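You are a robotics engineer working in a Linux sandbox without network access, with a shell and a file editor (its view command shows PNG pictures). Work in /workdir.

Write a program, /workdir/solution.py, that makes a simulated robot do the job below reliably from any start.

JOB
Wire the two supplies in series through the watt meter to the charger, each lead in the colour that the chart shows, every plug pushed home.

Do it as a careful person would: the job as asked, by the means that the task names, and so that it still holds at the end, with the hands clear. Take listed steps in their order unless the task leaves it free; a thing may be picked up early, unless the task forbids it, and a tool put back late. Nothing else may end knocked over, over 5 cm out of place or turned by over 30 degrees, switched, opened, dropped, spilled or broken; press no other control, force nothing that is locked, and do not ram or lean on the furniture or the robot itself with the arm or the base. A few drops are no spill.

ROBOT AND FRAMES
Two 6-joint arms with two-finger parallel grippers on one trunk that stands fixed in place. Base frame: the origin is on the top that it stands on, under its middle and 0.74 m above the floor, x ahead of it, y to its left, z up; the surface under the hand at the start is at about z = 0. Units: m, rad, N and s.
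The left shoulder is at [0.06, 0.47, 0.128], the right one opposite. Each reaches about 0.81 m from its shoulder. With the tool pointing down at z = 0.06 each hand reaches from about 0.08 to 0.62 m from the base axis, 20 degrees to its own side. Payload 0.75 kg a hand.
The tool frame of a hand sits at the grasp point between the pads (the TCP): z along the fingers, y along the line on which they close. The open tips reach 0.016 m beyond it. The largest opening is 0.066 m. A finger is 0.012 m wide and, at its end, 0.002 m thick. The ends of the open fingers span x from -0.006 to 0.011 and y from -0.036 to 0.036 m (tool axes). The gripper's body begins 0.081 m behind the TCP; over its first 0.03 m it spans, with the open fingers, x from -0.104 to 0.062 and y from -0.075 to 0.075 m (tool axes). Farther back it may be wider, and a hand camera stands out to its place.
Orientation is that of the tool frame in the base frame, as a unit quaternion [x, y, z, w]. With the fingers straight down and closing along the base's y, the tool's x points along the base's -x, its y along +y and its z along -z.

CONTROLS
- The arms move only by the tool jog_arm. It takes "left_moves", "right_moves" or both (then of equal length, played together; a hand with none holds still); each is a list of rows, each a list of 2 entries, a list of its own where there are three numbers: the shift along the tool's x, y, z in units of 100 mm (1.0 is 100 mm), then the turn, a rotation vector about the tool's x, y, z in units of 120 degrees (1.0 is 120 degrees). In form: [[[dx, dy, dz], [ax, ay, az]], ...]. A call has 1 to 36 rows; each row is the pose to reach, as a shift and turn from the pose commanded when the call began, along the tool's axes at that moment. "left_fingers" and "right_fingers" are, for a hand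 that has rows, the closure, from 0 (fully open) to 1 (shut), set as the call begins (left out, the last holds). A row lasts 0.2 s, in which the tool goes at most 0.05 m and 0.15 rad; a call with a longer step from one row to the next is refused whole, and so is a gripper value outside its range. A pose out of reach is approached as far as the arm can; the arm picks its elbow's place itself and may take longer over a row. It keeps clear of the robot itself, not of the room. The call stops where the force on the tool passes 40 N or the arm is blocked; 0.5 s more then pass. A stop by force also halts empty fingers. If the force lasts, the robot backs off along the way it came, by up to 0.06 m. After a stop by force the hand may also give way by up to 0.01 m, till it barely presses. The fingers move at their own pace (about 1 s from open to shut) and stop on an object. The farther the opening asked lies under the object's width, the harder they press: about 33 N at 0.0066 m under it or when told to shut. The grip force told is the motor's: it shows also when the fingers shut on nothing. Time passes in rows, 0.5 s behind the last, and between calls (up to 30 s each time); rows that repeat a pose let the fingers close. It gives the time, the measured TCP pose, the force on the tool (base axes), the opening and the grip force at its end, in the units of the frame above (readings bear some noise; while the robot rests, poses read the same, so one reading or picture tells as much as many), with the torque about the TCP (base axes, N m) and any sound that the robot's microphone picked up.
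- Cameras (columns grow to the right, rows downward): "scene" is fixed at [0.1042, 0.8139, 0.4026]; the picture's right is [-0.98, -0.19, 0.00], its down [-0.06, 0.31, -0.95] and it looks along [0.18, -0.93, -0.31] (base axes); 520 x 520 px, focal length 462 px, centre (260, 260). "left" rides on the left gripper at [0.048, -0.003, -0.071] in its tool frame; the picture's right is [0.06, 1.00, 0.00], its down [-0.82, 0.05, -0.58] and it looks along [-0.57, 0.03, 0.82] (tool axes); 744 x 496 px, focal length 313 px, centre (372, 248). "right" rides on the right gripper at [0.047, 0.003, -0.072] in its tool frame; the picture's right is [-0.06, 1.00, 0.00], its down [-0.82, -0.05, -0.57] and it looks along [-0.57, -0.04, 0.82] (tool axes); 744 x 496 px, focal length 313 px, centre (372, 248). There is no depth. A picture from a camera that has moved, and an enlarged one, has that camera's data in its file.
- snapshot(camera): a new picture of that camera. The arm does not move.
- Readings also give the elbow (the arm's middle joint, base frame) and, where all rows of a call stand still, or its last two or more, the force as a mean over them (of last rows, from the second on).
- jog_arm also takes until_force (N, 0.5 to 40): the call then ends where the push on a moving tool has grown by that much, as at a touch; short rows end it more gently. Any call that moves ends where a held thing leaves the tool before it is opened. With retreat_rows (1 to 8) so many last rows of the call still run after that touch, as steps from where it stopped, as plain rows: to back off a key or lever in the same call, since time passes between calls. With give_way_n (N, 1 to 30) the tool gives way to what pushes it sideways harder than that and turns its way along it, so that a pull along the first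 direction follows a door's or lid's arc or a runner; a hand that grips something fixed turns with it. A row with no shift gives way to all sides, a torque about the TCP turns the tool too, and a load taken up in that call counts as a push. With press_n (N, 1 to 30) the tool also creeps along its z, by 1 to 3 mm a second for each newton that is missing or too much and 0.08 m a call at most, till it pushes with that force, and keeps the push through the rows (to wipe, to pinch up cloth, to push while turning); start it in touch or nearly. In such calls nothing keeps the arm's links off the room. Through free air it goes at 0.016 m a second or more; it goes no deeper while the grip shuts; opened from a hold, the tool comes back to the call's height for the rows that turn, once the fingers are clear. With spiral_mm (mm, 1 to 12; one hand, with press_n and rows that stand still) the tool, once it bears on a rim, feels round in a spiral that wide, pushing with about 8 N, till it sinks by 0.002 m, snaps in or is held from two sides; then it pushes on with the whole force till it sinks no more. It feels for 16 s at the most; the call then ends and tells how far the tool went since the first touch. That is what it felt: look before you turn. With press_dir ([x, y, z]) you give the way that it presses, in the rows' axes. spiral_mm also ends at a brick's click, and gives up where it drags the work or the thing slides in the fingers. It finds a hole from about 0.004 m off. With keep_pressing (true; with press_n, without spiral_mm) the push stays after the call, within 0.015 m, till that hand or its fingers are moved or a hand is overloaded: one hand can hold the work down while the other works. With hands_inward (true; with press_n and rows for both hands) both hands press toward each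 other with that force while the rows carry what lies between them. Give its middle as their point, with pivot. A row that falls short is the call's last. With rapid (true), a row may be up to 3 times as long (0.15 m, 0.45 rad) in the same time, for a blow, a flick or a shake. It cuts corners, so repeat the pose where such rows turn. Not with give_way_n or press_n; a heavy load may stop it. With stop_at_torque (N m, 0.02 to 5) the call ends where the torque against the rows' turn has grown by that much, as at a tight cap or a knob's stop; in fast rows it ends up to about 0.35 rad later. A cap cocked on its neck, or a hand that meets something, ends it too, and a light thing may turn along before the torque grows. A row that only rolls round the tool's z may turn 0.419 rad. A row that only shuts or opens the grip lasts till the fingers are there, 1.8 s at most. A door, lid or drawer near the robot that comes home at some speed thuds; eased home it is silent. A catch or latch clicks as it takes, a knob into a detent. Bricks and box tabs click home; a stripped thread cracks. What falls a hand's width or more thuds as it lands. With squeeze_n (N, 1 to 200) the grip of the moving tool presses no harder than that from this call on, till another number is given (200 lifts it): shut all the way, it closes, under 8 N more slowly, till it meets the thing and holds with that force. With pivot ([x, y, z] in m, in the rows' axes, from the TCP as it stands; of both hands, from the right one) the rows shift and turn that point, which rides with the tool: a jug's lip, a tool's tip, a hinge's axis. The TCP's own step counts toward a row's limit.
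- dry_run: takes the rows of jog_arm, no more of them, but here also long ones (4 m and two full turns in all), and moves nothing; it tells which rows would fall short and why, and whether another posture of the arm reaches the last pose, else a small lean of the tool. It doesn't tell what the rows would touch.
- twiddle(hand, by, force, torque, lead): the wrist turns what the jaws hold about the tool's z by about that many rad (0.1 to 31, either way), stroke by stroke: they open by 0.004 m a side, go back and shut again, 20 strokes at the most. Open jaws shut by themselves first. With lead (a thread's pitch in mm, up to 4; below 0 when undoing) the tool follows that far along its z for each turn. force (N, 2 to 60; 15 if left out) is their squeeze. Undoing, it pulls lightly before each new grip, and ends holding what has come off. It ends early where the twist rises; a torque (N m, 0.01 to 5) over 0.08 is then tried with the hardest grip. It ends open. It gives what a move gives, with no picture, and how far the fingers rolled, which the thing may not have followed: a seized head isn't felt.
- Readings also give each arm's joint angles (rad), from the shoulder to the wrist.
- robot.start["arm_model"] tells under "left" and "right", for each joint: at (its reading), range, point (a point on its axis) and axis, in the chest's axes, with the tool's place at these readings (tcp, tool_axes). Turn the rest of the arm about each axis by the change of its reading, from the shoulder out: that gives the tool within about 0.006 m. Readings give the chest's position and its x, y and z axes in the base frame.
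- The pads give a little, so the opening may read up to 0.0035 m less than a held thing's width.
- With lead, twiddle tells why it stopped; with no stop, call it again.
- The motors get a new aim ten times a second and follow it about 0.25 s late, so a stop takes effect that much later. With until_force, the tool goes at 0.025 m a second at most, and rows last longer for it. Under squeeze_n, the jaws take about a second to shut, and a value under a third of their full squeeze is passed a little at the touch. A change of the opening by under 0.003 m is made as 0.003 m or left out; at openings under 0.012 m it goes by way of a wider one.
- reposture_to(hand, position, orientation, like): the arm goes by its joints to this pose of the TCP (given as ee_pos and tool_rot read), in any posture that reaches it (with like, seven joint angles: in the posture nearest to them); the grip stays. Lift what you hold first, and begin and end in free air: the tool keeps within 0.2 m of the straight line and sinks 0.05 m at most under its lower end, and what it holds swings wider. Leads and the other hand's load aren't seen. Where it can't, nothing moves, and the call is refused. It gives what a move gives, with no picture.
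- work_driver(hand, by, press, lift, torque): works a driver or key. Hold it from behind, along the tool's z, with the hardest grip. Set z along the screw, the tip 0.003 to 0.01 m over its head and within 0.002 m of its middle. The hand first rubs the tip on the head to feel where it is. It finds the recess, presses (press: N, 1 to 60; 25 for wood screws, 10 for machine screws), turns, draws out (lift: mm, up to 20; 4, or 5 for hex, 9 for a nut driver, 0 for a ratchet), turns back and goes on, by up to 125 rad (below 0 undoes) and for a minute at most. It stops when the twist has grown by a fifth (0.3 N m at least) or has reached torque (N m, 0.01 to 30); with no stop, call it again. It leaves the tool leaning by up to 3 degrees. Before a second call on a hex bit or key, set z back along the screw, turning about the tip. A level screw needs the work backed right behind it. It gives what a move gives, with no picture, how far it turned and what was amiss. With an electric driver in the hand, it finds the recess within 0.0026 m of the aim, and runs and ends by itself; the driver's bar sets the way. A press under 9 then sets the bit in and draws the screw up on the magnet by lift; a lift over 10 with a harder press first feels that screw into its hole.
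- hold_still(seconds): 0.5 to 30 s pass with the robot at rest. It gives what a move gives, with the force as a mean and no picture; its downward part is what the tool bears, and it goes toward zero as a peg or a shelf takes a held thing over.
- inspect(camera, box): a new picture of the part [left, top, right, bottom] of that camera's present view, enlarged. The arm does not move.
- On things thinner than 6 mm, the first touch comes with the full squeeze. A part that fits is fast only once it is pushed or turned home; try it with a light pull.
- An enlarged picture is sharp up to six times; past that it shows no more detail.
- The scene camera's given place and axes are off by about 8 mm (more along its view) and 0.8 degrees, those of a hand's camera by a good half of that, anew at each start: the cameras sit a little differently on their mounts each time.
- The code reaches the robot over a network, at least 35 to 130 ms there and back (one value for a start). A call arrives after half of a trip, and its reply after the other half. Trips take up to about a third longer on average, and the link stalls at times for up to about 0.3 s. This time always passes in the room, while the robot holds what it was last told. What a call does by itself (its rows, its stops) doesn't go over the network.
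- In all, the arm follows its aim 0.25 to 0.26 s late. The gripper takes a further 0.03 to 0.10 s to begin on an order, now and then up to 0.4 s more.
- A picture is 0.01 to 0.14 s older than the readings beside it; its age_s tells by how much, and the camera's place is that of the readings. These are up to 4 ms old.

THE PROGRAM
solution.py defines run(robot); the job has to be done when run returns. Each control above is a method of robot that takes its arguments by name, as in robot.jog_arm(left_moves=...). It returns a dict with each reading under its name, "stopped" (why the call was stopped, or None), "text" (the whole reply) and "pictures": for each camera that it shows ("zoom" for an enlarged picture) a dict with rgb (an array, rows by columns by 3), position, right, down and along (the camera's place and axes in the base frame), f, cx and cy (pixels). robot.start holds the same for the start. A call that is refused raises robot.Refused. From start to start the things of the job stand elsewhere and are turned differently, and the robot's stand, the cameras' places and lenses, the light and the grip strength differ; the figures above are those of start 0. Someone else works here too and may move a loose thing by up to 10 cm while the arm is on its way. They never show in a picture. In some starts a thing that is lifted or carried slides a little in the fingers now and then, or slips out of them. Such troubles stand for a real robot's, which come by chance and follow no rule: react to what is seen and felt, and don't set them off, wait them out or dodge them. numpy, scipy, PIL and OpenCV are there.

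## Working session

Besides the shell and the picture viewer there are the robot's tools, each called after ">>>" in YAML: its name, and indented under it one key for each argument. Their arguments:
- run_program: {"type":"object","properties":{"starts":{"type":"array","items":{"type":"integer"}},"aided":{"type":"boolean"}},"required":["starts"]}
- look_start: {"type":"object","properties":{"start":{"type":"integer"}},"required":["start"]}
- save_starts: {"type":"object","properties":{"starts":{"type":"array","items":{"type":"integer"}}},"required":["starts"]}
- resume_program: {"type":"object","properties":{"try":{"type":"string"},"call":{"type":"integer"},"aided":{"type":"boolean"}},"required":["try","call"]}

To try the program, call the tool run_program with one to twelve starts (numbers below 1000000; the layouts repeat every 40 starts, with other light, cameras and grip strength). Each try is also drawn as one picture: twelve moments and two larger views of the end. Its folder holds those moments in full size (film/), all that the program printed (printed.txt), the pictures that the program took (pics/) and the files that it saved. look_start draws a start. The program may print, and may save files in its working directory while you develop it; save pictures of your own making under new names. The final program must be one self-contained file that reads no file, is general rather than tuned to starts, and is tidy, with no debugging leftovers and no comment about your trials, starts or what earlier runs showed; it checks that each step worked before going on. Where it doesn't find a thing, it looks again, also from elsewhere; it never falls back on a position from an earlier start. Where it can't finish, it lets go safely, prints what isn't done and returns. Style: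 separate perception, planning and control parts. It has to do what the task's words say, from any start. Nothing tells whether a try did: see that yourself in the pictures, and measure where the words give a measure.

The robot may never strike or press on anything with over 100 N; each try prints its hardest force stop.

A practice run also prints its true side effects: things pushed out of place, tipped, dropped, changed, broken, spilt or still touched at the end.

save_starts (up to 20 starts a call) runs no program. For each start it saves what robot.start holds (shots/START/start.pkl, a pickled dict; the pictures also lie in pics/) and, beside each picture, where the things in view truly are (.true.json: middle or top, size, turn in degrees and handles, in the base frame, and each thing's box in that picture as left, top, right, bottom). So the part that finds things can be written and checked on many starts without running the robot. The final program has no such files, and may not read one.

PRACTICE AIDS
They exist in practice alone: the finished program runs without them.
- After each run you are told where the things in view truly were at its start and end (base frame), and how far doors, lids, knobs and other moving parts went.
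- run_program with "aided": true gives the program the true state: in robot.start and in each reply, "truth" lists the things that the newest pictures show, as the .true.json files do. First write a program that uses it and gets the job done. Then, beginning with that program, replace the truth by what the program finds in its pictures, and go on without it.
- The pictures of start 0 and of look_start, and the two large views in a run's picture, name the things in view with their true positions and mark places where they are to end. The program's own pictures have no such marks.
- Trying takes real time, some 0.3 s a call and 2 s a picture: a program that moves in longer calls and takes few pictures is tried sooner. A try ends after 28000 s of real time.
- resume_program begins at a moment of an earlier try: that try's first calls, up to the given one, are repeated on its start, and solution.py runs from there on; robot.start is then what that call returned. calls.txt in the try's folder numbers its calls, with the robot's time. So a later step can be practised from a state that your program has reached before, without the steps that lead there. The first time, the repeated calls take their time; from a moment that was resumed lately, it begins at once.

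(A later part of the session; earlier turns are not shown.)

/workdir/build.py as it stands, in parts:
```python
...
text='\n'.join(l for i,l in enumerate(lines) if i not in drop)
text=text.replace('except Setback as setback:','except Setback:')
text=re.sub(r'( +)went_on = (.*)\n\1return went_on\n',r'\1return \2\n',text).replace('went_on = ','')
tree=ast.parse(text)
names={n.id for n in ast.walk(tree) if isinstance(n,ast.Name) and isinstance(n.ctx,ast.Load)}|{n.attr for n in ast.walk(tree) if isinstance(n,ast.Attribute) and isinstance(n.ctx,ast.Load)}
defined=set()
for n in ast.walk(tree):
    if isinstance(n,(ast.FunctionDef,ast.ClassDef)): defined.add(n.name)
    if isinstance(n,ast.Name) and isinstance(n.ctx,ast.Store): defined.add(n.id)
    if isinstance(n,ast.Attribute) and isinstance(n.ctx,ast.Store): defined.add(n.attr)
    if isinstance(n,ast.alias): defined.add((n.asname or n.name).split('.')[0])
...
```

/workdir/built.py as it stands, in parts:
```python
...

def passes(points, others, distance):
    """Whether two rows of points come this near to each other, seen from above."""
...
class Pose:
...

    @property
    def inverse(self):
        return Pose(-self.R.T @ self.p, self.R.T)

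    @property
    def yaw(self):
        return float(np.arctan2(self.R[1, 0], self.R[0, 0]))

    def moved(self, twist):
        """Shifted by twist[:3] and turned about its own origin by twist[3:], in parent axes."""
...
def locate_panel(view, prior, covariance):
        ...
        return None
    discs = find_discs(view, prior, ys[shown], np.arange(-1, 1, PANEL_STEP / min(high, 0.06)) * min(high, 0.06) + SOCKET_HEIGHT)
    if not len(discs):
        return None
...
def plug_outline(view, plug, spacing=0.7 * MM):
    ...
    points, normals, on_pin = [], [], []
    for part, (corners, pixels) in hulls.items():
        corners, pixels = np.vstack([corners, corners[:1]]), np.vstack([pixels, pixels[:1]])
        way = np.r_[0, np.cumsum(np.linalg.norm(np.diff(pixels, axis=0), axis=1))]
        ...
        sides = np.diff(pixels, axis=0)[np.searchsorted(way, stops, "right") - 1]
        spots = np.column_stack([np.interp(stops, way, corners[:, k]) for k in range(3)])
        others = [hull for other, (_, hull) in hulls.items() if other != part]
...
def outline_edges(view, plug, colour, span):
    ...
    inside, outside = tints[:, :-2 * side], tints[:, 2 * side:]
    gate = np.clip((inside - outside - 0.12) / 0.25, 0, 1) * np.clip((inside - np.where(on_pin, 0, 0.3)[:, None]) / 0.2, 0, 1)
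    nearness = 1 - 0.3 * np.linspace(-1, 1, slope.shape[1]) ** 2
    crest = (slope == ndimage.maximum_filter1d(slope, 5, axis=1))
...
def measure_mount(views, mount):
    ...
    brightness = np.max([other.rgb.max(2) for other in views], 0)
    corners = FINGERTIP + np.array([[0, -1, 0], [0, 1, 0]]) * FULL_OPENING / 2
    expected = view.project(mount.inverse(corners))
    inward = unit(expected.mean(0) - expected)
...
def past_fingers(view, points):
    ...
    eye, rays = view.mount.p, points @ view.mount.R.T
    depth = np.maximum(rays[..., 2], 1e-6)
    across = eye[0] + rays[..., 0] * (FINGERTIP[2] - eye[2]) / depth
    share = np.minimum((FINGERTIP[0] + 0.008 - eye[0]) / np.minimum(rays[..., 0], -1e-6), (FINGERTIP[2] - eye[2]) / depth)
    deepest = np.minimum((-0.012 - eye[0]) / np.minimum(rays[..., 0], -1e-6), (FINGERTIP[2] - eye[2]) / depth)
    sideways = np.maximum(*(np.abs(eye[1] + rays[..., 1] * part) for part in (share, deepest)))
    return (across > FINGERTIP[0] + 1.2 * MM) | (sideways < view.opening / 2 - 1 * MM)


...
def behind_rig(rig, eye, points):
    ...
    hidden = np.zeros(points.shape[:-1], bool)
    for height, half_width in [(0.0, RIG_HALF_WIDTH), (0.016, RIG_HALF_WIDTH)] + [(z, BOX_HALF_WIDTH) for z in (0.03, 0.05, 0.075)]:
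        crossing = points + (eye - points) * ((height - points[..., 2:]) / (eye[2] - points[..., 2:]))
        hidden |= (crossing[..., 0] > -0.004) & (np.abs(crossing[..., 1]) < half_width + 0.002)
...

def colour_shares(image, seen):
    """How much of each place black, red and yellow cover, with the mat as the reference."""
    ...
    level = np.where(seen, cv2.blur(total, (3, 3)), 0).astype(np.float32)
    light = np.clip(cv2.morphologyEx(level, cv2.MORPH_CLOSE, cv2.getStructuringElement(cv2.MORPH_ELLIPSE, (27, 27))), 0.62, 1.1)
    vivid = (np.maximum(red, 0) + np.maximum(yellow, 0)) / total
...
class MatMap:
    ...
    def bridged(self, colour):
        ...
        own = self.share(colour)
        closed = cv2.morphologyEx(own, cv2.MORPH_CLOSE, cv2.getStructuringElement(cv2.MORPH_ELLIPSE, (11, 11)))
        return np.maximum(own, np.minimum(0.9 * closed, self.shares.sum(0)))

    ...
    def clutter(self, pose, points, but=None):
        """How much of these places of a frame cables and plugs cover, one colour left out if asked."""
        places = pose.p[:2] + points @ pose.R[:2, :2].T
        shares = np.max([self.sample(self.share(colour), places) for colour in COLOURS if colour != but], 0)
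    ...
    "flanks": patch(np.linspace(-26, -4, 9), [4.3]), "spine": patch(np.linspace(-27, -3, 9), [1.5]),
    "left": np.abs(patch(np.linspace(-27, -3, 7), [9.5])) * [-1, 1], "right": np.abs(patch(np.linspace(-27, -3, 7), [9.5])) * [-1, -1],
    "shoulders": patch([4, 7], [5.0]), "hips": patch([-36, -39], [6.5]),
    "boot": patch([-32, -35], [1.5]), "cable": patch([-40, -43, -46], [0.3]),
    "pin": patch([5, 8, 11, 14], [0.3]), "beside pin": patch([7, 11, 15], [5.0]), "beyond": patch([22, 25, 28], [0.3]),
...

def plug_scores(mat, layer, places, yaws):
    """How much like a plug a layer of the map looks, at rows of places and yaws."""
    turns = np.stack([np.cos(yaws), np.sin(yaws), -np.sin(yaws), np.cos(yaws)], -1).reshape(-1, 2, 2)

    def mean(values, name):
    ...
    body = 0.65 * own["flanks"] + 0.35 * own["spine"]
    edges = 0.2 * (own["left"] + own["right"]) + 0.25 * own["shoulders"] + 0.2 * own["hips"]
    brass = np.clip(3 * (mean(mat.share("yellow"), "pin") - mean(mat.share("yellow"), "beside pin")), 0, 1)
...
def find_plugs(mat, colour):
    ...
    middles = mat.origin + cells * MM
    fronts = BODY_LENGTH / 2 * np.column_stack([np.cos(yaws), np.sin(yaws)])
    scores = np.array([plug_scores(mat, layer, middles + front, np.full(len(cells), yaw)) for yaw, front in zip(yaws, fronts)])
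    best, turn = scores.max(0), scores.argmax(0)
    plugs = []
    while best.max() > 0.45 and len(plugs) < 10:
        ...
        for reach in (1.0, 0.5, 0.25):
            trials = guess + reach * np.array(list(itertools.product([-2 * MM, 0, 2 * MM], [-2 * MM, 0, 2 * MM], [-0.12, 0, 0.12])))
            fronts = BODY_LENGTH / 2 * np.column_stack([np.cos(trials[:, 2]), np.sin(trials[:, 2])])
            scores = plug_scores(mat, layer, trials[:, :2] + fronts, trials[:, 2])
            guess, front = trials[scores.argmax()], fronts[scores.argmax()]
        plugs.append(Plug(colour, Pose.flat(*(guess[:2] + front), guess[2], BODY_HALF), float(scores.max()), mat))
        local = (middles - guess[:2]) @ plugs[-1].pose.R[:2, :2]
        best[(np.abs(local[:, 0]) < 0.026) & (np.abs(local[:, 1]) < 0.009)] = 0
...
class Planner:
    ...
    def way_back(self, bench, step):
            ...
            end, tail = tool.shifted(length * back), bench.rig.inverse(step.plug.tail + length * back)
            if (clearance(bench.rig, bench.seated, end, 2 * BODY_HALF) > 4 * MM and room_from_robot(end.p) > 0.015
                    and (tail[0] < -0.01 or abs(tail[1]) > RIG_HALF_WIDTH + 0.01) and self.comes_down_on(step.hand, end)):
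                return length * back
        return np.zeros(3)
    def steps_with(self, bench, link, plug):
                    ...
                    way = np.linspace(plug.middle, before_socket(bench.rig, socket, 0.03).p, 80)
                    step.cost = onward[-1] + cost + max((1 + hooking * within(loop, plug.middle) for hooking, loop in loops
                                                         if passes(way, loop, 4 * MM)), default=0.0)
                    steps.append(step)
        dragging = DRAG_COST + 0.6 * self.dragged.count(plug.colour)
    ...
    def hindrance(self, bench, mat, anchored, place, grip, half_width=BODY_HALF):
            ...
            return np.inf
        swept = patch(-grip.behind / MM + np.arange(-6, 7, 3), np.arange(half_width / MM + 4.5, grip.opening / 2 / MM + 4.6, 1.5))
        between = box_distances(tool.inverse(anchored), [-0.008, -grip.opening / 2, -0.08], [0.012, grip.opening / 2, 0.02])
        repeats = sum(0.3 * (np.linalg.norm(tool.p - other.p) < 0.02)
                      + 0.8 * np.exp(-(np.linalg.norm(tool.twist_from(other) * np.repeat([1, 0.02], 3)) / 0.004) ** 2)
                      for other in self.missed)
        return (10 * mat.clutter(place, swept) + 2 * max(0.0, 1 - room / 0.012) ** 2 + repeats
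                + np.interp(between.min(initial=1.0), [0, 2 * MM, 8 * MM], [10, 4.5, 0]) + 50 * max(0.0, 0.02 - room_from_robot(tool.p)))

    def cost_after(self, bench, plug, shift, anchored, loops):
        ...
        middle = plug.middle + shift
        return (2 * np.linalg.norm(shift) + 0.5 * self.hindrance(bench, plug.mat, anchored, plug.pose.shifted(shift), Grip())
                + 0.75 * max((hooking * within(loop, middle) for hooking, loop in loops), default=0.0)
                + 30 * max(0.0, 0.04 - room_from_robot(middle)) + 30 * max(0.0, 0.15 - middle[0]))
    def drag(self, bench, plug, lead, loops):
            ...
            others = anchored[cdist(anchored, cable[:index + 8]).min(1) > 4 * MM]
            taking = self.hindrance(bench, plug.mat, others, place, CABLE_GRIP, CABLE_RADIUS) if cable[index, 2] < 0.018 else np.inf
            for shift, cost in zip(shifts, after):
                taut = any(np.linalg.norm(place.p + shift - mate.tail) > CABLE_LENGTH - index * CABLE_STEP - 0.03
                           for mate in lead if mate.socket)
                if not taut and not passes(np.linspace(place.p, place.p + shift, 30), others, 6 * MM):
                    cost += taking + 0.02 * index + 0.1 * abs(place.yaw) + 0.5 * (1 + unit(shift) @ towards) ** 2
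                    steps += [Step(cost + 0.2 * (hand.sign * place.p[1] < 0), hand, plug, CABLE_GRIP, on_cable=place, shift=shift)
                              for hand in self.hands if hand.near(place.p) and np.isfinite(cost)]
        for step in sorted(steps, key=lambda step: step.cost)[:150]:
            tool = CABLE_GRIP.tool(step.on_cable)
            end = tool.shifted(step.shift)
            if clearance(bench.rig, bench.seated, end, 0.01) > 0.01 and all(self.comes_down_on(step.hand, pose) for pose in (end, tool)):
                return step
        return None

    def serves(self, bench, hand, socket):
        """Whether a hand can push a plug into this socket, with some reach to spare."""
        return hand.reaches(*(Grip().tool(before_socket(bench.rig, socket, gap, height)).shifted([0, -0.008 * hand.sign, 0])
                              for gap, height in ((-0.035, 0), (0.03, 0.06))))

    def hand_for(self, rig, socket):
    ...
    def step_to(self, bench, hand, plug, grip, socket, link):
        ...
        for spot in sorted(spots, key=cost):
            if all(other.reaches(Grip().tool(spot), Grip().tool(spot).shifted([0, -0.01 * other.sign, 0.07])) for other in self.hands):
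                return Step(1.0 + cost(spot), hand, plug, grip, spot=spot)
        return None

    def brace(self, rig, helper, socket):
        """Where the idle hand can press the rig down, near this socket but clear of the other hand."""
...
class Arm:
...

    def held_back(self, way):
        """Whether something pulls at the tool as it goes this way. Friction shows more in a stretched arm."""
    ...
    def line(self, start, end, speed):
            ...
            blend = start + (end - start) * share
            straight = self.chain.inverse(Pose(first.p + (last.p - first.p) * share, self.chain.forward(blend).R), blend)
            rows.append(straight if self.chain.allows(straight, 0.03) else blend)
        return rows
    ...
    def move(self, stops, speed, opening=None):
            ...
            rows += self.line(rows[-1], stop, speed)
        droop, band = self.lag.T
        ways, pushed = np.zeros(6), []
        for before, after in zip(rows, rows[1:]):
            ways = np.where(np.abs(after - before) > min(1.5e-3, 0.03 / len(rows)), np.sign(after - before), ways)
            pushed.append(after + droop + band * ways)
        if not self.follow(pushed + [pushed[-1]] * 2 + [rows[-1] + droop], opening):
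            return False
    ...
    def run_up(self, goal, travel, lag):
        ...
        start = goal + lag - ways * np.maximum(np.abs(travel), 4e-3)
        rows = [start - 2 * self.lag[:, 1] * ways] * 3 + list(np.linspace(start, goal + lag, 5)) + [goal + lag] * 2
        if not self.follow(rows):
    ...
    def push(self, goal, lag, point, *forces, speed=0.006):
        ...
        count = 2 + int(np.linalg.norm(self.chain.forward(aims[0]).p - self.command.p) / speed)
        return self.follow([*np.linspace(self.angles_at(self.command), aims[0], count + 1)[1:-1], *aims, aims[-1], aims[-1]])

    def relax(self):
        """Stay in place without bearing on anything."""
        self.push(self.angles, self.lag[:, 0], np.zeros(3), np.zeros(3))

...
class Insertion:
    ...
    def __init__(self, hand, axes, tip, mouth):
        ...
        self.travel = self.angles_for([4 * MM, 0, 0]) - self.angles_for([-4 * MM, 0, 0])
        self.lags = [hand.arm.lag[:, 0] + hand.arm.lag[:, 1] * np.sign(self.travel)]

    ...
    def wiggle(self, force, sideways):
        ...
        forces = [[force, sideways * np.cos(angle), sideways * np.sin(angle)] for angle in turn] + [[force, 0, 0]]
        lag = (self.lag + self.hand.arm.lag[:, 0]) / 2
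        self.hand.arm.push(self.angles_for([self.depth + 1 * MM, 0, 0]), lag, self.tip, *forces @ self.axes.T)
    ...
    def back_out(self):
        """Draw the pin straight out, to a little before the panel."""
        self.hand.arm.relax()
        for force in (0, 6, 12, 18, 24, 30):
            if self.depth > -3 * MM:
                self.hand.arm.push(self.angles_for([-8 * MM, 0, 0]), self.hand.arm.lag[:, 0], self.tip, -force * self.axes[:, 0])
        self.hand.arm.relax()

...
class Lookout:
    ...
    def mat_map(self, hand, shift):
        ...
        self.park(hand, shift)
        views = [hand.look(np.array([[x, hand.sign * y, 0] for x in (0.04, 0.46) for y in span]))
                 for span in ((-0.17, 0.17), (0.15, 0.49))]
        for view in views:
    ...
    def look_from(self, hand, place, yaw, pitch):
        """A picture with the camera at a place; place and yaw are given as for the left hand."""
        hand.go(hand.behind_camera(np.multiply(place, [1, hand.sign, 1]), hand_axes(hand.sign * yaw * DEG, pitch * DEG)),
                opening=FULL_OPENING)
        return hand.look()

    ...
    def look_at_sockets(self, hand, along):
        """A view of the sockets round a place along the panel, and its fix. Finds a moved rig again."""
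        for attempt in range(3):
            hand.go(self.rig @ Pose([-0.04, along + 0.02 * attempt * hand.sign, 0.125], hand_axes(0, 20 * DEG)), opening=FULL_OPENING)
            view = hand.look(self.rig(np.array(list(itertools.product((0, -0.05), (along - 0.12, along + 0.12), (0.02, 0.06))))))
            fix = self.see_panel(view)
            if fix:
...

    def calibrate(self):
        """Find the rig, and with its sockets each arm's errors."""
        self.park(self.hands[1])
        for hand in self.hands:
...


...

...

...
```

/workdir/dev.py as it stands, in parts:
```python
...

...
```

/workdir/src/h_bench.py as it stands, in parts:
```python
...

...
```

```bash
cd /workdir && cat > tmp/x.py <<'EOF'
from ed import sub
sub('c_panel.py','''    discs = find_discs(view, prior, ys[shown], np.arange(-1, 1, PANEL_STEP / min(high, 0.06)) * min(high, 0.06) + SOCKET_HEIGHT)
''','''    high = min(high, 0.06)
    discs = find_discs(view, prior, ys[shown], SOCKET_HEIGHT + np.arange(-high, high, PANEL_STEP))
''')
sub('d_plug.py','''    gate = np.clip((inside - outside - 0.12) / 0.25, 0, 1) * np.clip((inside - np.where(on_pin, 0, 0.3)[:, None]) / 0.2, 0, 1)
''','''    least = np.where(on_pin, 0, 0.3)[:, None]
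    gate = np.clip((inside - outside - 0.12) / 0.25, 0, 1) * np.clip((inside - least) / 0.2, 0, 1)
''')
sub('e_fingers.py','''    depth = np.maximum(rays[..., 2], 1e-6)
    across = eye[0] + rays[..., 0] * (FINGERTIP[2] - eye[2]) / depth
    share = np.minimum((FINGERTIP[0] + 0.008 - eye[0]) / np.minimum(rays[..., 0], -1e-6), (FINGERTIP[2] - eye[2]) / depth)
    deepest = np.minimum((-0.012 - eye[0]) / np.minimum(rays[..., 0], -1e-6), (FINGERTIP[2] - eye[2]) / depth)
    sideways = np.maximum(*(np.abs(eye[1] + rays[..., 1] * part) for part in (share, deepest)))
    return (across > FINGERTIP[0] + 1.2 * MM) | (sideways < view.opening / 2 - 1 * MM)
''','''    to_tips = (FINGERTIP[2] - eye[2]) / np.maximum(rays[..., 2], 1e-6)
    to_faces = [np.minimum((face - eye[0]) / np.minimum(rays[..., 0], -1e-6), to_tips)
                for face in (FINGERTIP[0] + 0.008, -0.012)]
    before = eye[0] + rays[..., 0] * to_tips > FINGERTIP[0] + 1.2 * MM
    between = np.maximum(*(np.abs(eye[1] + rays[..., 1] * share) for share in to_faces)) < view.opening / 2 - 1 * MM
    return before | between
''')
sub('g_mat.py','''    for height, half_width in [(0.0, RIG_HALF_WIDTH), (0.016, RIG_HALF_WIDTH)] + [(z, BOX_HALF_WIDTH) for z in (0.03, 0.05, 0.075)]:
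''','''    for height in (0.0, 0.016, 0.03, 0.05, 0.075):
        half_width = RIG_HALF_WIDTH if height < 0.02 else BOX_HALF_WIDTH
''')
sub('g_mat.py','''def colour_shares(image, seen):''','''def closed(layer, size):
    """A layer with the dips filled in that are narrower than so many cells."""
    return cv2.morphologyEx(layer, cv2.MORPH_CLOSE, cv2.getStructuringElement(cv2.MORPH_ELLIPSE, (size, size)))


def colour_shares(image, seen):''')
sub('g_mat.py','''np.clip(cv2.morphologyEx(level, cv2.MORPH_CLOSE, cv2.getStructuringElement(cv2.MORPH_ELLIPSE, (27, 27))), 0.62, 1.1)''','''np.clip(closed(level, 27), 0.62, 1.1)''')
sub('g_mat.py','''        closed = cv2.morphologyEx(own, cv2.MORPH_CLOSE, cv2.getStructuringElement(cv2.MORPH_ELLIPSE, (11, 11)))
        return np.maximum(own, np.minimum(0.9 * closed, self.shares.sum(0)))''','''        return np.maximum(own, np.minimum(0.9 * closed(own, 11), self.shares.sum(0)))''')
sub('g_mat.py','''    "left": np.abs(patch(np.linspace(-27, -3, 7), [9.5])) * [-1, 1], "right": np.abs(patch(np.linspace(-27, -3, 7), [9.5])) * [-1, -1],
    "shoulders": patch([4, 7], [5.0]), "hips": patch([-36, -39], [6.5]),
''','''    "beside": patch(np.linspace(-27, -3, 7), [9.5]), "shoulders": patch([4, 7], [5.0]), "hips": patch([-36, -39], [6.5]),
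''')
sub('g_mat.py','''    "beside": patch(np.linspace(-27, -3, 7), [9.5]), "shoulders": patch([4, 7], [5.0]), "hips": patch([-36, -39], [6.5]),
    "boot": patch([-32, -35], [1.5]), "cable": patch([-40, -43, -46], [0.3]),
''','''    "beside": patch(np.linspace(-27, -3, 7), [9.5]), "shoulders": patch([4, 7], [5.0]),
    "hips": patch([-36, -39], [6.5]), "boot": patch([-32, -35], [1.5]), "cable": patch([-40, -43, -46], [0.3]),
''')
sub('g_mat.py','''0.2 * (own["left"] + own["right"])''','''0.4 * own["beside"]''')
sub('g_mat.py','''def plug_scores(mat, layer, places, yaws):
    """How much like a plug a layer of the map looks, at rows of places and yaws."""
    turns = np.stack([np.cos(yaws), np.sin(yaws), -np.sin(yaws), np.cos(yaws)], -1).reshape(-1, 2, 2)
''','''def plug_scores(mat, layer, middles, yaws):
    """How much like a plug a layer of the map looks, for rows of middles and yaws."""
    turns = np.stack([np.cos(yaws), np.sin(yaws), -np.sin(yaws), np.cos(yaws)], -1).reshape(-1, 2, 2)
    places = middles + BODY_LENGTH / 2 * turns[:, 0]
''')
sub('g_mat.py','''    fronts = BODY_LENGTH / 2 * np.column_stack([np.cos(yaws), np.sin(yaws)])
    scores = np.array([plug_scores(mat, layer, middles + front, np.full(len(cells), yaw)) for yaw, front in zip(yaws, fronts)])
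    best, turn = scores.max(0), scores.argmax(0)
''','''    scores = np.array([plug_scores(mat, layer, middles, np.full(len(cells), yaw)) for yaw in yaws])
    best, turn = scores.max(0), scores.argmax(0)
    nudges = np.array(list(itertools.product((-1, 0, 1), repeat=3))) * [2 * MM, 2 * MM, 0.12]
''')
sub('g_mat.py','''            trials = guess + reach * np.array(list(itertools.product([-2 * MM, 0, 2 * MM], [-2 * MM, 0, 2 * MM], [-0.12, 0, 0.12])))
            fronts = BODY_LENGTH / 2 * np.column_stack([np.cos(trials[:, 2]), np.sin(trials[:, 2])])
            scores = plug_scores(mat, layer, trials[:, :2] + fronts, trials[:, 2])
            guess, front = trials[scores.argmax()], fronts[scores.argmax()]
        plugs.append(Plug(colour, Pose.flat(*(guess[:2] + front), guess[2], BODY_HALF), float(scores.max()), mat))
''','''            nudged = guess + reach * nudges
            scores = plug_scores(mat, layer, nudged[:, :2], nudged[:, 2])
            guess = nudged[scores.argmax()]
        pose = Pose.flat(*guess, BODY_HALF) @ Pose([BODY_LENGTH / 2, 0, 0])
        plugs.append(Plug(colour, pose, float(scores.max()), mat))
''')
sub('g_mat.py','''@ plugs[-1].pose.R[:2, :2]''','''@ pose.R[:2, :2]''')
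sub('h_bench.py','''        points = [np.zeros((0, 3))] + [other.pose(np.outer(np.linspace(0, -0.04, 9), [1, 0, 0])) for other in self.seated.values()]
''','''        axis = np.outer(np.linspace(0, -0.04, 9), [1, 0, 0])
        points = [np.zeros((0, 3))] + [other.pose(axis) for other in self.seated.values()]
''')
sub('h_bench.py','''    for count, (slide, tilt) in enumerate(((0, 0), (0, 0), (-5, 0), (5, 0), (0, -15), (0, 15), (-10, 0), (0, -30), (0, 30))):
        guess = view.mount.inverse @ held @ about @ Pose([slide * MM, 0, 0], rotation([0, tilt * DEG, 0])) @ about.inverse
''','''    slips = ((0, 0), (0, 0), (-5, 0), (5, 0), (0, -15), (0, 15), (-10, 0), (0, -30), (0, 30))
    for count, (slide, tilt) in enumerate(slips):
        slip = about @ Pose([slide * MM, 0, 0], rotation([0, tilt * DEG, 0])) @ about.inverse
        guess = view.mount.inverse @ held @ slip
''')
sub('h_bench.py','''        self.loose, self.cables, self.sure = [], {}, True''','''        self.cables, self.sure = {}, True''')
sub('h_bench.py','''            self.loose += plugs
''','')
sub('/workdir/dev.py','''ROBOT=None; JOB=None''','''Bench.loose=property(lambda b:[p for l in b.leads.values() for p in l if not p.socket])
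ROBOT=None; JOB=None''')

# planner
sub('k_plan.py','''            if (clearance(bench.rig, bench.seated, end, 2 * BODY_HALF) > 4 * MM and room_from_robot(end.p) > 0.015
                    and (tail[0] < -0.01 or abs(tail[1]) > RIG_HALF_WIDTH + 0.01) and self.comes_down_on(step.hand, end)):
''','''            hand_free = clearance(bench.rig, bench.seated, end, 2 * BODY_HALF) > 4 * MM
            plug_free = tail[0] < -0.01 or abs(tail[1]) > RIG_HALF_WIDTH + 0.01
            if hand_free and plug_free and room_from_robot(end.p) > 0.015 and self.comes_down_on(step.hand, end):
''')
sub('k_plan.py','''                    step.cost = onward[-1] + cost + max((1 + hooking * within(loop, plug.middle) for hooking, loop in loops
                                                         if passes(way, loop, 4 * MM)), default=0.0)
''','''                    crossings = [1 + hooking * within(loop, plug.middle)
                                 for hooking, loop in loops if passes(way, loop, 4 * MM)]
                    step.cost = onward[-1] + cost + max(crossings, default=0.0)
''')
sub('k_plan.py','''        swept = patch(-grip.behind / MM + np.arange(-6, 7, 3), np.arange(half_width / MM + 4.5, grip.opening / 2 / MM + 4.6, 1.5))
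        between = box_distances(tool.inverse(anchored), [-0.008, -grip.opening / 2, -0.08], [0.012, grip.opening / 2, 0.02])
''','''        half = grip.opening / 2
        swept = patch(np.arange(-6, 7, 3) - grip.behind / MM, np.arange(half_width / MM + 4.5, half / MM + 4.6, 1.5))
        between = box_distances(tool.inverse(anchored), [-0.008, -half, -0.08], [0.012, half, 0.02])
''')
sub('k_plan.py','''        return (10 * mat.clutter(place, swept) + 2 * max(0.0, 1 - room / 0.012) ** 2 + repeats
                + np.interp(between.min(initial=1.0), [0, 2 * MM, 8 * MM], [10, 4.5, 0]) + 50 * max(0.0, 0.02 - room_from_robot(tool.p)))
''','''        shut_in = np.interp(between.min(initial=1.0), [0, 2 * MM, 8 * MM], [10, 4.5, 0])
        cramped = 2 * max(0.0, 1 - room / 0.012) ** 2 + 50 * max(0.0, 0.02 - room_from_robot(tool.p))
        return 10 * mat.clutter(place, swept) + shut_in + cramped + repeats
''')
sub('k_plan.py','''        return (2 * np.linalg.norm(shift) + 0.5 * self.hindrance(bench, plug.mat, anchored, plug.pose.shifted(shift), Grip())
''','''        hindrance = self.hindrance(bench, plug.mat, anchored, plug.pose.shifted(shift), Grip())
        return (2 * np.linalg.norm(shift) + 0.5 * hindrance
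''')
sub('k_plan.py','''            taking = self.hindrance(bench, plug.mat, others, place, CABLE_GRIP, CABLE_RADIUS) if cable[index, 2] < 0.018 else np.inf
            for shift''','''            taking = self.hindrance(bench, plug.mat, others, place, CABLE_GRIP, CABLE_RADIUS)
            if cable[index, 2] >= 0.018 or np.isinf(taking):
                continue
            for shift''')
sub('k_plan.py','''                    steps += [Step(cost + 0.2 * (hand.sign * place.p[1] < 0), hand, plug, CABLE_GRIP, on_cable=place, shift=shift)
                              for hand in self.hands if hand.near(place.p) and np.isfinite(cost)]
''','''                    steps += [Step(cost + 0.2 * (hand.sign * place.p[1] < 0), hand, plug, CABLE_GRIP,
                                   on_cable=place, shift=shift)
                              for hand in self.hands if hand.near(place.p) and np.isfinite(cost)]
''')
sub('k_plan.py','''            if clearance(bench.rig, bench.seated, end, 0.01) > 0.01 and all(self.comes_down_on(step.hand, pose) for pose in (end, tool)):
''','''            if (clearance(bench.rig, bench.seated, end, 0.01) > 0.01
                    and self.comes_down_on(step.hand, end) and self.comes_down_on(step.hand, tool)):
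''')
sub('k_plan.py','''    def serves(self, bench, hand, socket):
        """Whether a hand can push a plug into this socket, with some reach to spare."""
        return hand.reaches(*(Grip().tool(before_socket(bench.rig, socket, gap, height)).shifted([0, -0.008 * hand.sign, 0])
                              for gap, height in ((-0.035, 0), (0.03, 0.06))))
''','''    @staticmethod
    def serves(bench, hand, socket):
        """Whether a hand can push a plug into this socket, with some reach to spare."""
        plugs = before_socket(bench.rig, socket, -0.035), before_socket(bench.rig, socket, 0.03, 0.06)
        return hand.reaches(*(Grip().tool(plug).shifted([0, -0.008 * hand.sign, 0]) for plug in plugs))
''')
sub('k_plan.py','''            if all(other.reaches(Grip().tool(spot), Grip().tool(spot).shifted([0, -0.01 * other.sign, 0.07])) for other in self.hands):
''','''            tool = Grip().tool(spot)
            if all(other.reaches(tool, tool.shifted([0, -0.01 * other.sign, 0.07])) for other in self.hands):
''')
sub('k_plan.py','''    def brace(self, rig, helper, socket):''','''    @staticmethod
    def brace(rig, helper, socket):''')
# arm
sub('m_arm.py','''            straight = self.chain.inverse(Pose(first.p + (last.p - first.p) * share, self.chain.forward(blend).R), blend)
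''','''            place = first.p + (last.p - first.p) * share
            straight = self.chain.inverse(Pose(place, self.chain.forward(blend).R), blend)
''')
sub('m_arm.py','''        return self.follow([*np.linspace(self.angles_at(self.command), aims[0], count + 1)[1:-1], *aims, aims[-1], aims[-1]])
''','''        ramp = np.linspace(self.angles_at(self.command), aims[0], count + 1)[1:-1]
        return self.follow([*ramp, *aims, aims[-1], aims[-1]])
''')
sub('n_insertion.py','''        self.hand.arm.relax()
        for force in (0, 6, 12, 18, 24, 30):
            if self.depth > -3 * MM:
                self.hand.arm.push(self.angles_for([-8 * MM, 0, 0]), self.hand.arm.lag[:, 0], self.tip, -force * self.axes[:, 0])
        self.hand.arm.relax()''','''        arm = self.hand.arm
        arm.relax()
        for force in (0, 6, 12, 18, 24, 30):
            if self.depth > -3 * MM:
                arm.push(self.angles_for([-8 * MM, 0, 0]), arm.droop, self.tip, -force * self.axes[:, 0])
        arm.relax()''')
sub('m_arm.py','''    def held_back(self, way):''','''    @property
    def droop(self):
        return self.lag[:, 0]

    @property
    def band(self):
        return self.lag[:, 1]

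    def held_back(self, way):''')
sub('m_arm.py','''        droop, band = self.lag.T
''','')
sub('m_arm.py','''after + droop + band * ways''','''after + self.droop + self.band * ways''')
sub('m_arm.py','''[rows[-1] + droop]''','''[rows[-1] + self.droop]''')
sub('m_arm.py','''start - 2 * self.lag[:, 1] * ways''','''start - 2 * self.band * ways''')
sub('m_arm.py','''self.push(self.angles, self.lag[:, 0],''','''self.push(self.angles, self.droop,''')
sub('n_insertion.py','''hand.arm.lag[:, 0] + hand.arm.lag[:, 1] *''','''hand.arm.droop + hand.arm.band *''')
sub('n_insertion.py','''self.hand.arm.lag[:, 0]''','''self.hand.arm.droop''')
sub('p_job.py','''helper.arm.lag[:, 0]''','''helper.arm.droop''')
# lookout
sub('o_lookout.py','''        hand.go(hand.behind_camera(np.multiply(place, [1, hand.sign, 1]), hand_axes(hand.sign * yaw * DEG, pitch * DEG)),
                opening=FULL_OPENING)
''','''        axes = hand_axes(hand.sign * yaw * DEG, pitch * DEG)
        hand.go(hand.behind_camera(np.multiply(place, [1, hand.sign, 1]), axes), opening=FULL_OPENING)
''')
sub('o_lookout.py','''        for attempt in range(3):
            hand.go(self.rig @ Pose([-0.04, along + 0.02 * attempt * hand.sign, 0.125], hand_axes(0, 20 * DEG)), opening=FULL_OPENING)
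            view = hand.look(self.rig(np.array(list(itertools.product((0, -0.05), (along - 0.12, along + 0.12), (0.02, 0.06))))))
''','''        for aside in (0.0, 0.02, 0.04):
            tool = self.rig @ Pose([-0.04, along + aside * hand.sign, 0.125], hand_axes(0, 20 * DEG))
            hand.go(tool, opening=FULL_OPENING)
            view = hand.look(self.rig(corners((0, -0.05), (along - 0.12, along + 0.12), (0.02, 0.06))))
''')
sub('a_head.py','''def passes(points''','''def corners(xs, ys, zs):
    return np.array(list(itertools.product(xs, ys, zs)))


def passes(points''')
sub('e_fingers.py','''corners = FINGERTIP''','''tips = FINGERTIP''')
sub('e_fingers.py','''inverse(corners)''','''inverse(tips)''',0)
sub('d_plug.py','''    for part, (corners, pixels) in hulls.items():
        corners, pixels = np.vstack([corners, corners[:1]]), np.vstack([pixels, pixels[:1]])''','''    for part, (rim, pixels) in hulls.items():
        rim, pixels = np.vstack([rim, rim[:1]]), np.vstack([pixels, pixels[:1]])''')
sub('d_plug.py','''way, corners[:, k]''','''way, rim[:, k]''')
sub('p_job.py','''np.array(list(itertools.product((-0.05, 0.03), (-0.025, 0.025), (0.0,))))''','''corners((-0.05, 0.03), (-0.025, 0.025), (0.0,))''')
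sub('p_job.py','''np.array(list(itertools.product((0.0,), (-0.035, 0.035), (-0.014, 0.014))))''','''corners((0.0,), (-0.035, 0.035), (-0.014, 0.014))''')
sub('o_lookout.py','''np.array([[x, hand.sign * y, 0] for x in (0.04, 0.46) for y in span]))
                 for span in ((-0.17, 0.17), (0.15, 0.49))]''','''corners((0.04, 0.46), hand.sign * span, (0.0,)))
                 for span in np.array([[-0.17, 0.17], [0.15, 0.49]])]''')
sub('o_lookout.py','''        self.park(self.hands[1])
        for hand in self.hands:
            self.measure_camera(hand)
            if hand is self.hands[0]:
                self.find_rig(hand)
            fixes = filter(None, (self.see_panel(self.look_from(hand, *place)) for place in PANEL_VIEWS[hand is self.hands[0]:]))
            if not list(itertools.islice(fixes, 1 if hand is self.hands[0] else 2)):
                self.find_rig(hand)
            for y in (0.04, 0.18):
                hand.go(Pose([self.rig.p[0] - 0.05, hand.sign * y, 0.095], hand_axes(self.rig.yaw, 22 * DEG)))
                self.see_panel(hand.look())
            self.park(hand)
''','''        left, right = self.hands
        self.park(right)
        self.measure_camera(left)
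        self.find_rig(left)
        self.study_panel(left, PANEL_VIEWS[1:], 1)
        self.measure_camera(right)
        self.study_panel(right, PANEL_VIEWS, 2)
''')
sub('o_lookout.py','''    def calibrate(self):''','''    def study_panel(self, hand, places, wanted):
        """Learn an arm's errors from so many good views of the whole panel, and then from close ones."""
        fixes = filter(None, (self.see_panel(self.look_from(hand, *place)) for place in places))
        if not list(itertools.islice(fixes, wanted)):
            self.find_rig(hand)
        for y in (0.04, 0.18):
            hand.go(Pose([self.rig.p[0] - 0.05, hand.sign * y, 0.095], hand_axes(self.rig.yaw, 22 * DEG)))
            self.see_panel(hand.look())
        self.park(hand)

    def calibrate(self):''')
sub('p_job.py','''        near = [pose.shifted(-self.rig.R[:, 0] * max(0.0, self.rig.inverse(pose.p)[0] + 0.055)) for pose in (lifted, above)]
''','''        near = [pose.shifted(-self.rig.R[:, 0] * max(0.0, self.rig.inverse(pose.p)[0] + 0.055))
                for pose in (lifted, above)]
''')
sub('p_job.py','''            view = hand.look(np.vstack([(hand.pose @ held)([[-0.04, 0, 0]]), self.rig(socket_point(socket) + SOCKET_BOX)]))
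''','''            tail = (hand.pose @ held)([-0.04, 0, 0])
            view = hand.look(np.vstack([tail, self.rig(socket_point(socket) + SOCKET_BOX)]))
''')
EOF
python3 - < tmp/x.py; python3 build.py; awk 'length>120 {print NR": "$0}' built.py
```

```text
unused []
2305 lines; 0 over 120
```

```bash
cd /workdir && cat > tmp/x.py <<'EOF'
from ed import sub
sub('p_job.py','''        except Setback as setback:
            note("SETBACK", setback)
            return False
        finally:''','''        except (Setback, *FAILED_FITS) as setback:
            note("SETBACK", setback, "" if isinstance(setback, Setback) else __import__("traceback").format_exc())
            print(f"Setback: {setback}.")
            return False
        finally:''')
sub('p_job.py','''MOST_STEPS = 80
''','''MOST_STEPS = 80
FAILED_FITS = (ValueError, IndexError, cv2.error)  # What a fit to a picture that shows too little can raise.
''')
sub('p_job.py','''        except Setback as setback:
            note("SETBACK", setback)
            if 0.009 < step.hand.opening < 0.016:
                self.lay_down(step.hand, taken_at)
        else:
            self.planner.missed.pop()
            if step.socket:
                self.planner.dragged.clear()
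''','''        except Setback:
            note("failed", __import__("sys").exc_info()[1])
            if 0.009 < step.hand.opening < 0.016:
                self.lay_down(step.hand, taken_at)
            raise
        self.planner.missed.pop()
        if step.socket:
            self.planner.dragged.clear()
''')
sub('p_job.py','''            except Setback as setback:
                note("SETBACK in clear", setback)
                continue
''','''            except Setback as setback:
                note("SETBACK in clear", setback)
                print(f"Setback while clearing the hand: {setback}.")
''')
sub('/workdir/build.py','''text=text.replace('except Setback as setback:','except Setback:')
''','')
EOF
python3 - < tmp/x.py; python3 build.py; cat rec.py; ls runs | tail -30; df -h . | tail -1
```

```text
unused []
2307 lines; 0 over 120
import pickle,time
class Rec:
    """dev only: records the calls"""
    def __init__(s,robot): s._r=robot; s.start=robot.start; s.Refused=robot.Refused; s.log=[('start',{},robot.start)]; s.keep=True
    def __getattr__(s,n):
        def f(**k):
            r=getattr(s._r,n)(**k); s.log.append((n,k,r)); return r
        return f
    def save(s): pickle.dump(s.log,open('log.pkl','wb'))
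030_start0
031_start161
031_start165
031_start181
031_start186
031_start190
031_start192
032_start204
032_start206
032_start207
033_start43
033_start45
033_start50
033_start53
033_start54
033_start61
033_start62
033_start70
034_start208
034_start211
034_start212
034_start215
034_start217
034_start219
034_start220
034_start222
034_start228
034_start229
034_start231
034_start247
/dev/vda        252G   14G   68G  18% /
```

```bash
cd /workdir && cat > tmp/x.py <<'EOF'
# the tidied code has to plan as the code before it did
import glob,sys,io,contextlib,re
src=open('/workdir/dev.py').read()
out=[]
for folder in ('old/src_ctx8','src'):
    G={}
    s=src.replace('/workdir/src/','/workdir/'+folder+'/')
    if folder!='src': s=re.sub(r'Bench.loose=.*\n','',s)
    exec(s,G); res=[]
    for run,ns in (('runs/034_start229',None),):
        maps=sorted(glob.glob(run+'/map*.png'))
        for f in maps[::3]:
            with contextlib.redirect_stdout(io.StringIO()):
                job,b=G['bench_at'](run,int(f[-7:-4])); st=job.planner.next_step(b)
            res.append((f[-7:-4],[round(p.score,2) for p in sorted(b.loose,key=lambda p:p.middle[1])],st.plug.colour,st.socket,round(st.cost,3)))
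    out.append(res)
for a,b in zip(*out): print(a==b,a,'' if a==b else b)
EOF
time python3 - < tmp/x.py
```

```text
True ('042', [np.float64(1.3), np.float64(1.31), np.float64(1.3), np.float64(1.29), np.float64(1.21), np.float64(1.21), np.float64(1.27), np.float64(1.28), np.float64(1.3), np.float64(1.3)], 'black', 'meter in -', np.float64(0.87)) 
True ('180', [np.float64(1.3), np.float64(1.31), np.float64(1.3), np.float64(1.29), np.float64(1.25), np.float64(1.21), np.float64(1.12)], 'yellow', None, np.float64(-0.769)) 
True ('294', [np.float64(1.3), np.float64(1.31), np.float64(1.28), np.float64(1.15), np.float64(1.19)], 'red', 'meter in +', np.float64(-5.799)) 
True ('431', [np.float64(1.05), np.float64(1.17)], 'black', None, np.float64(1.911)) 
True ('491', [np.float64(1.21), np.float64(1.07)], 'black', 'charger -', np.float64(0.0)) 
True ('571', [np.float64(1.26)], 'black', 'meter out -', np.float64(-5.906)) 
real	2m23.791s
user	2m15.676s
sys	0m6.988s
```

```bash
cd /workdir && cp sol_dev.py solution.py
```

```text
(no output)
```

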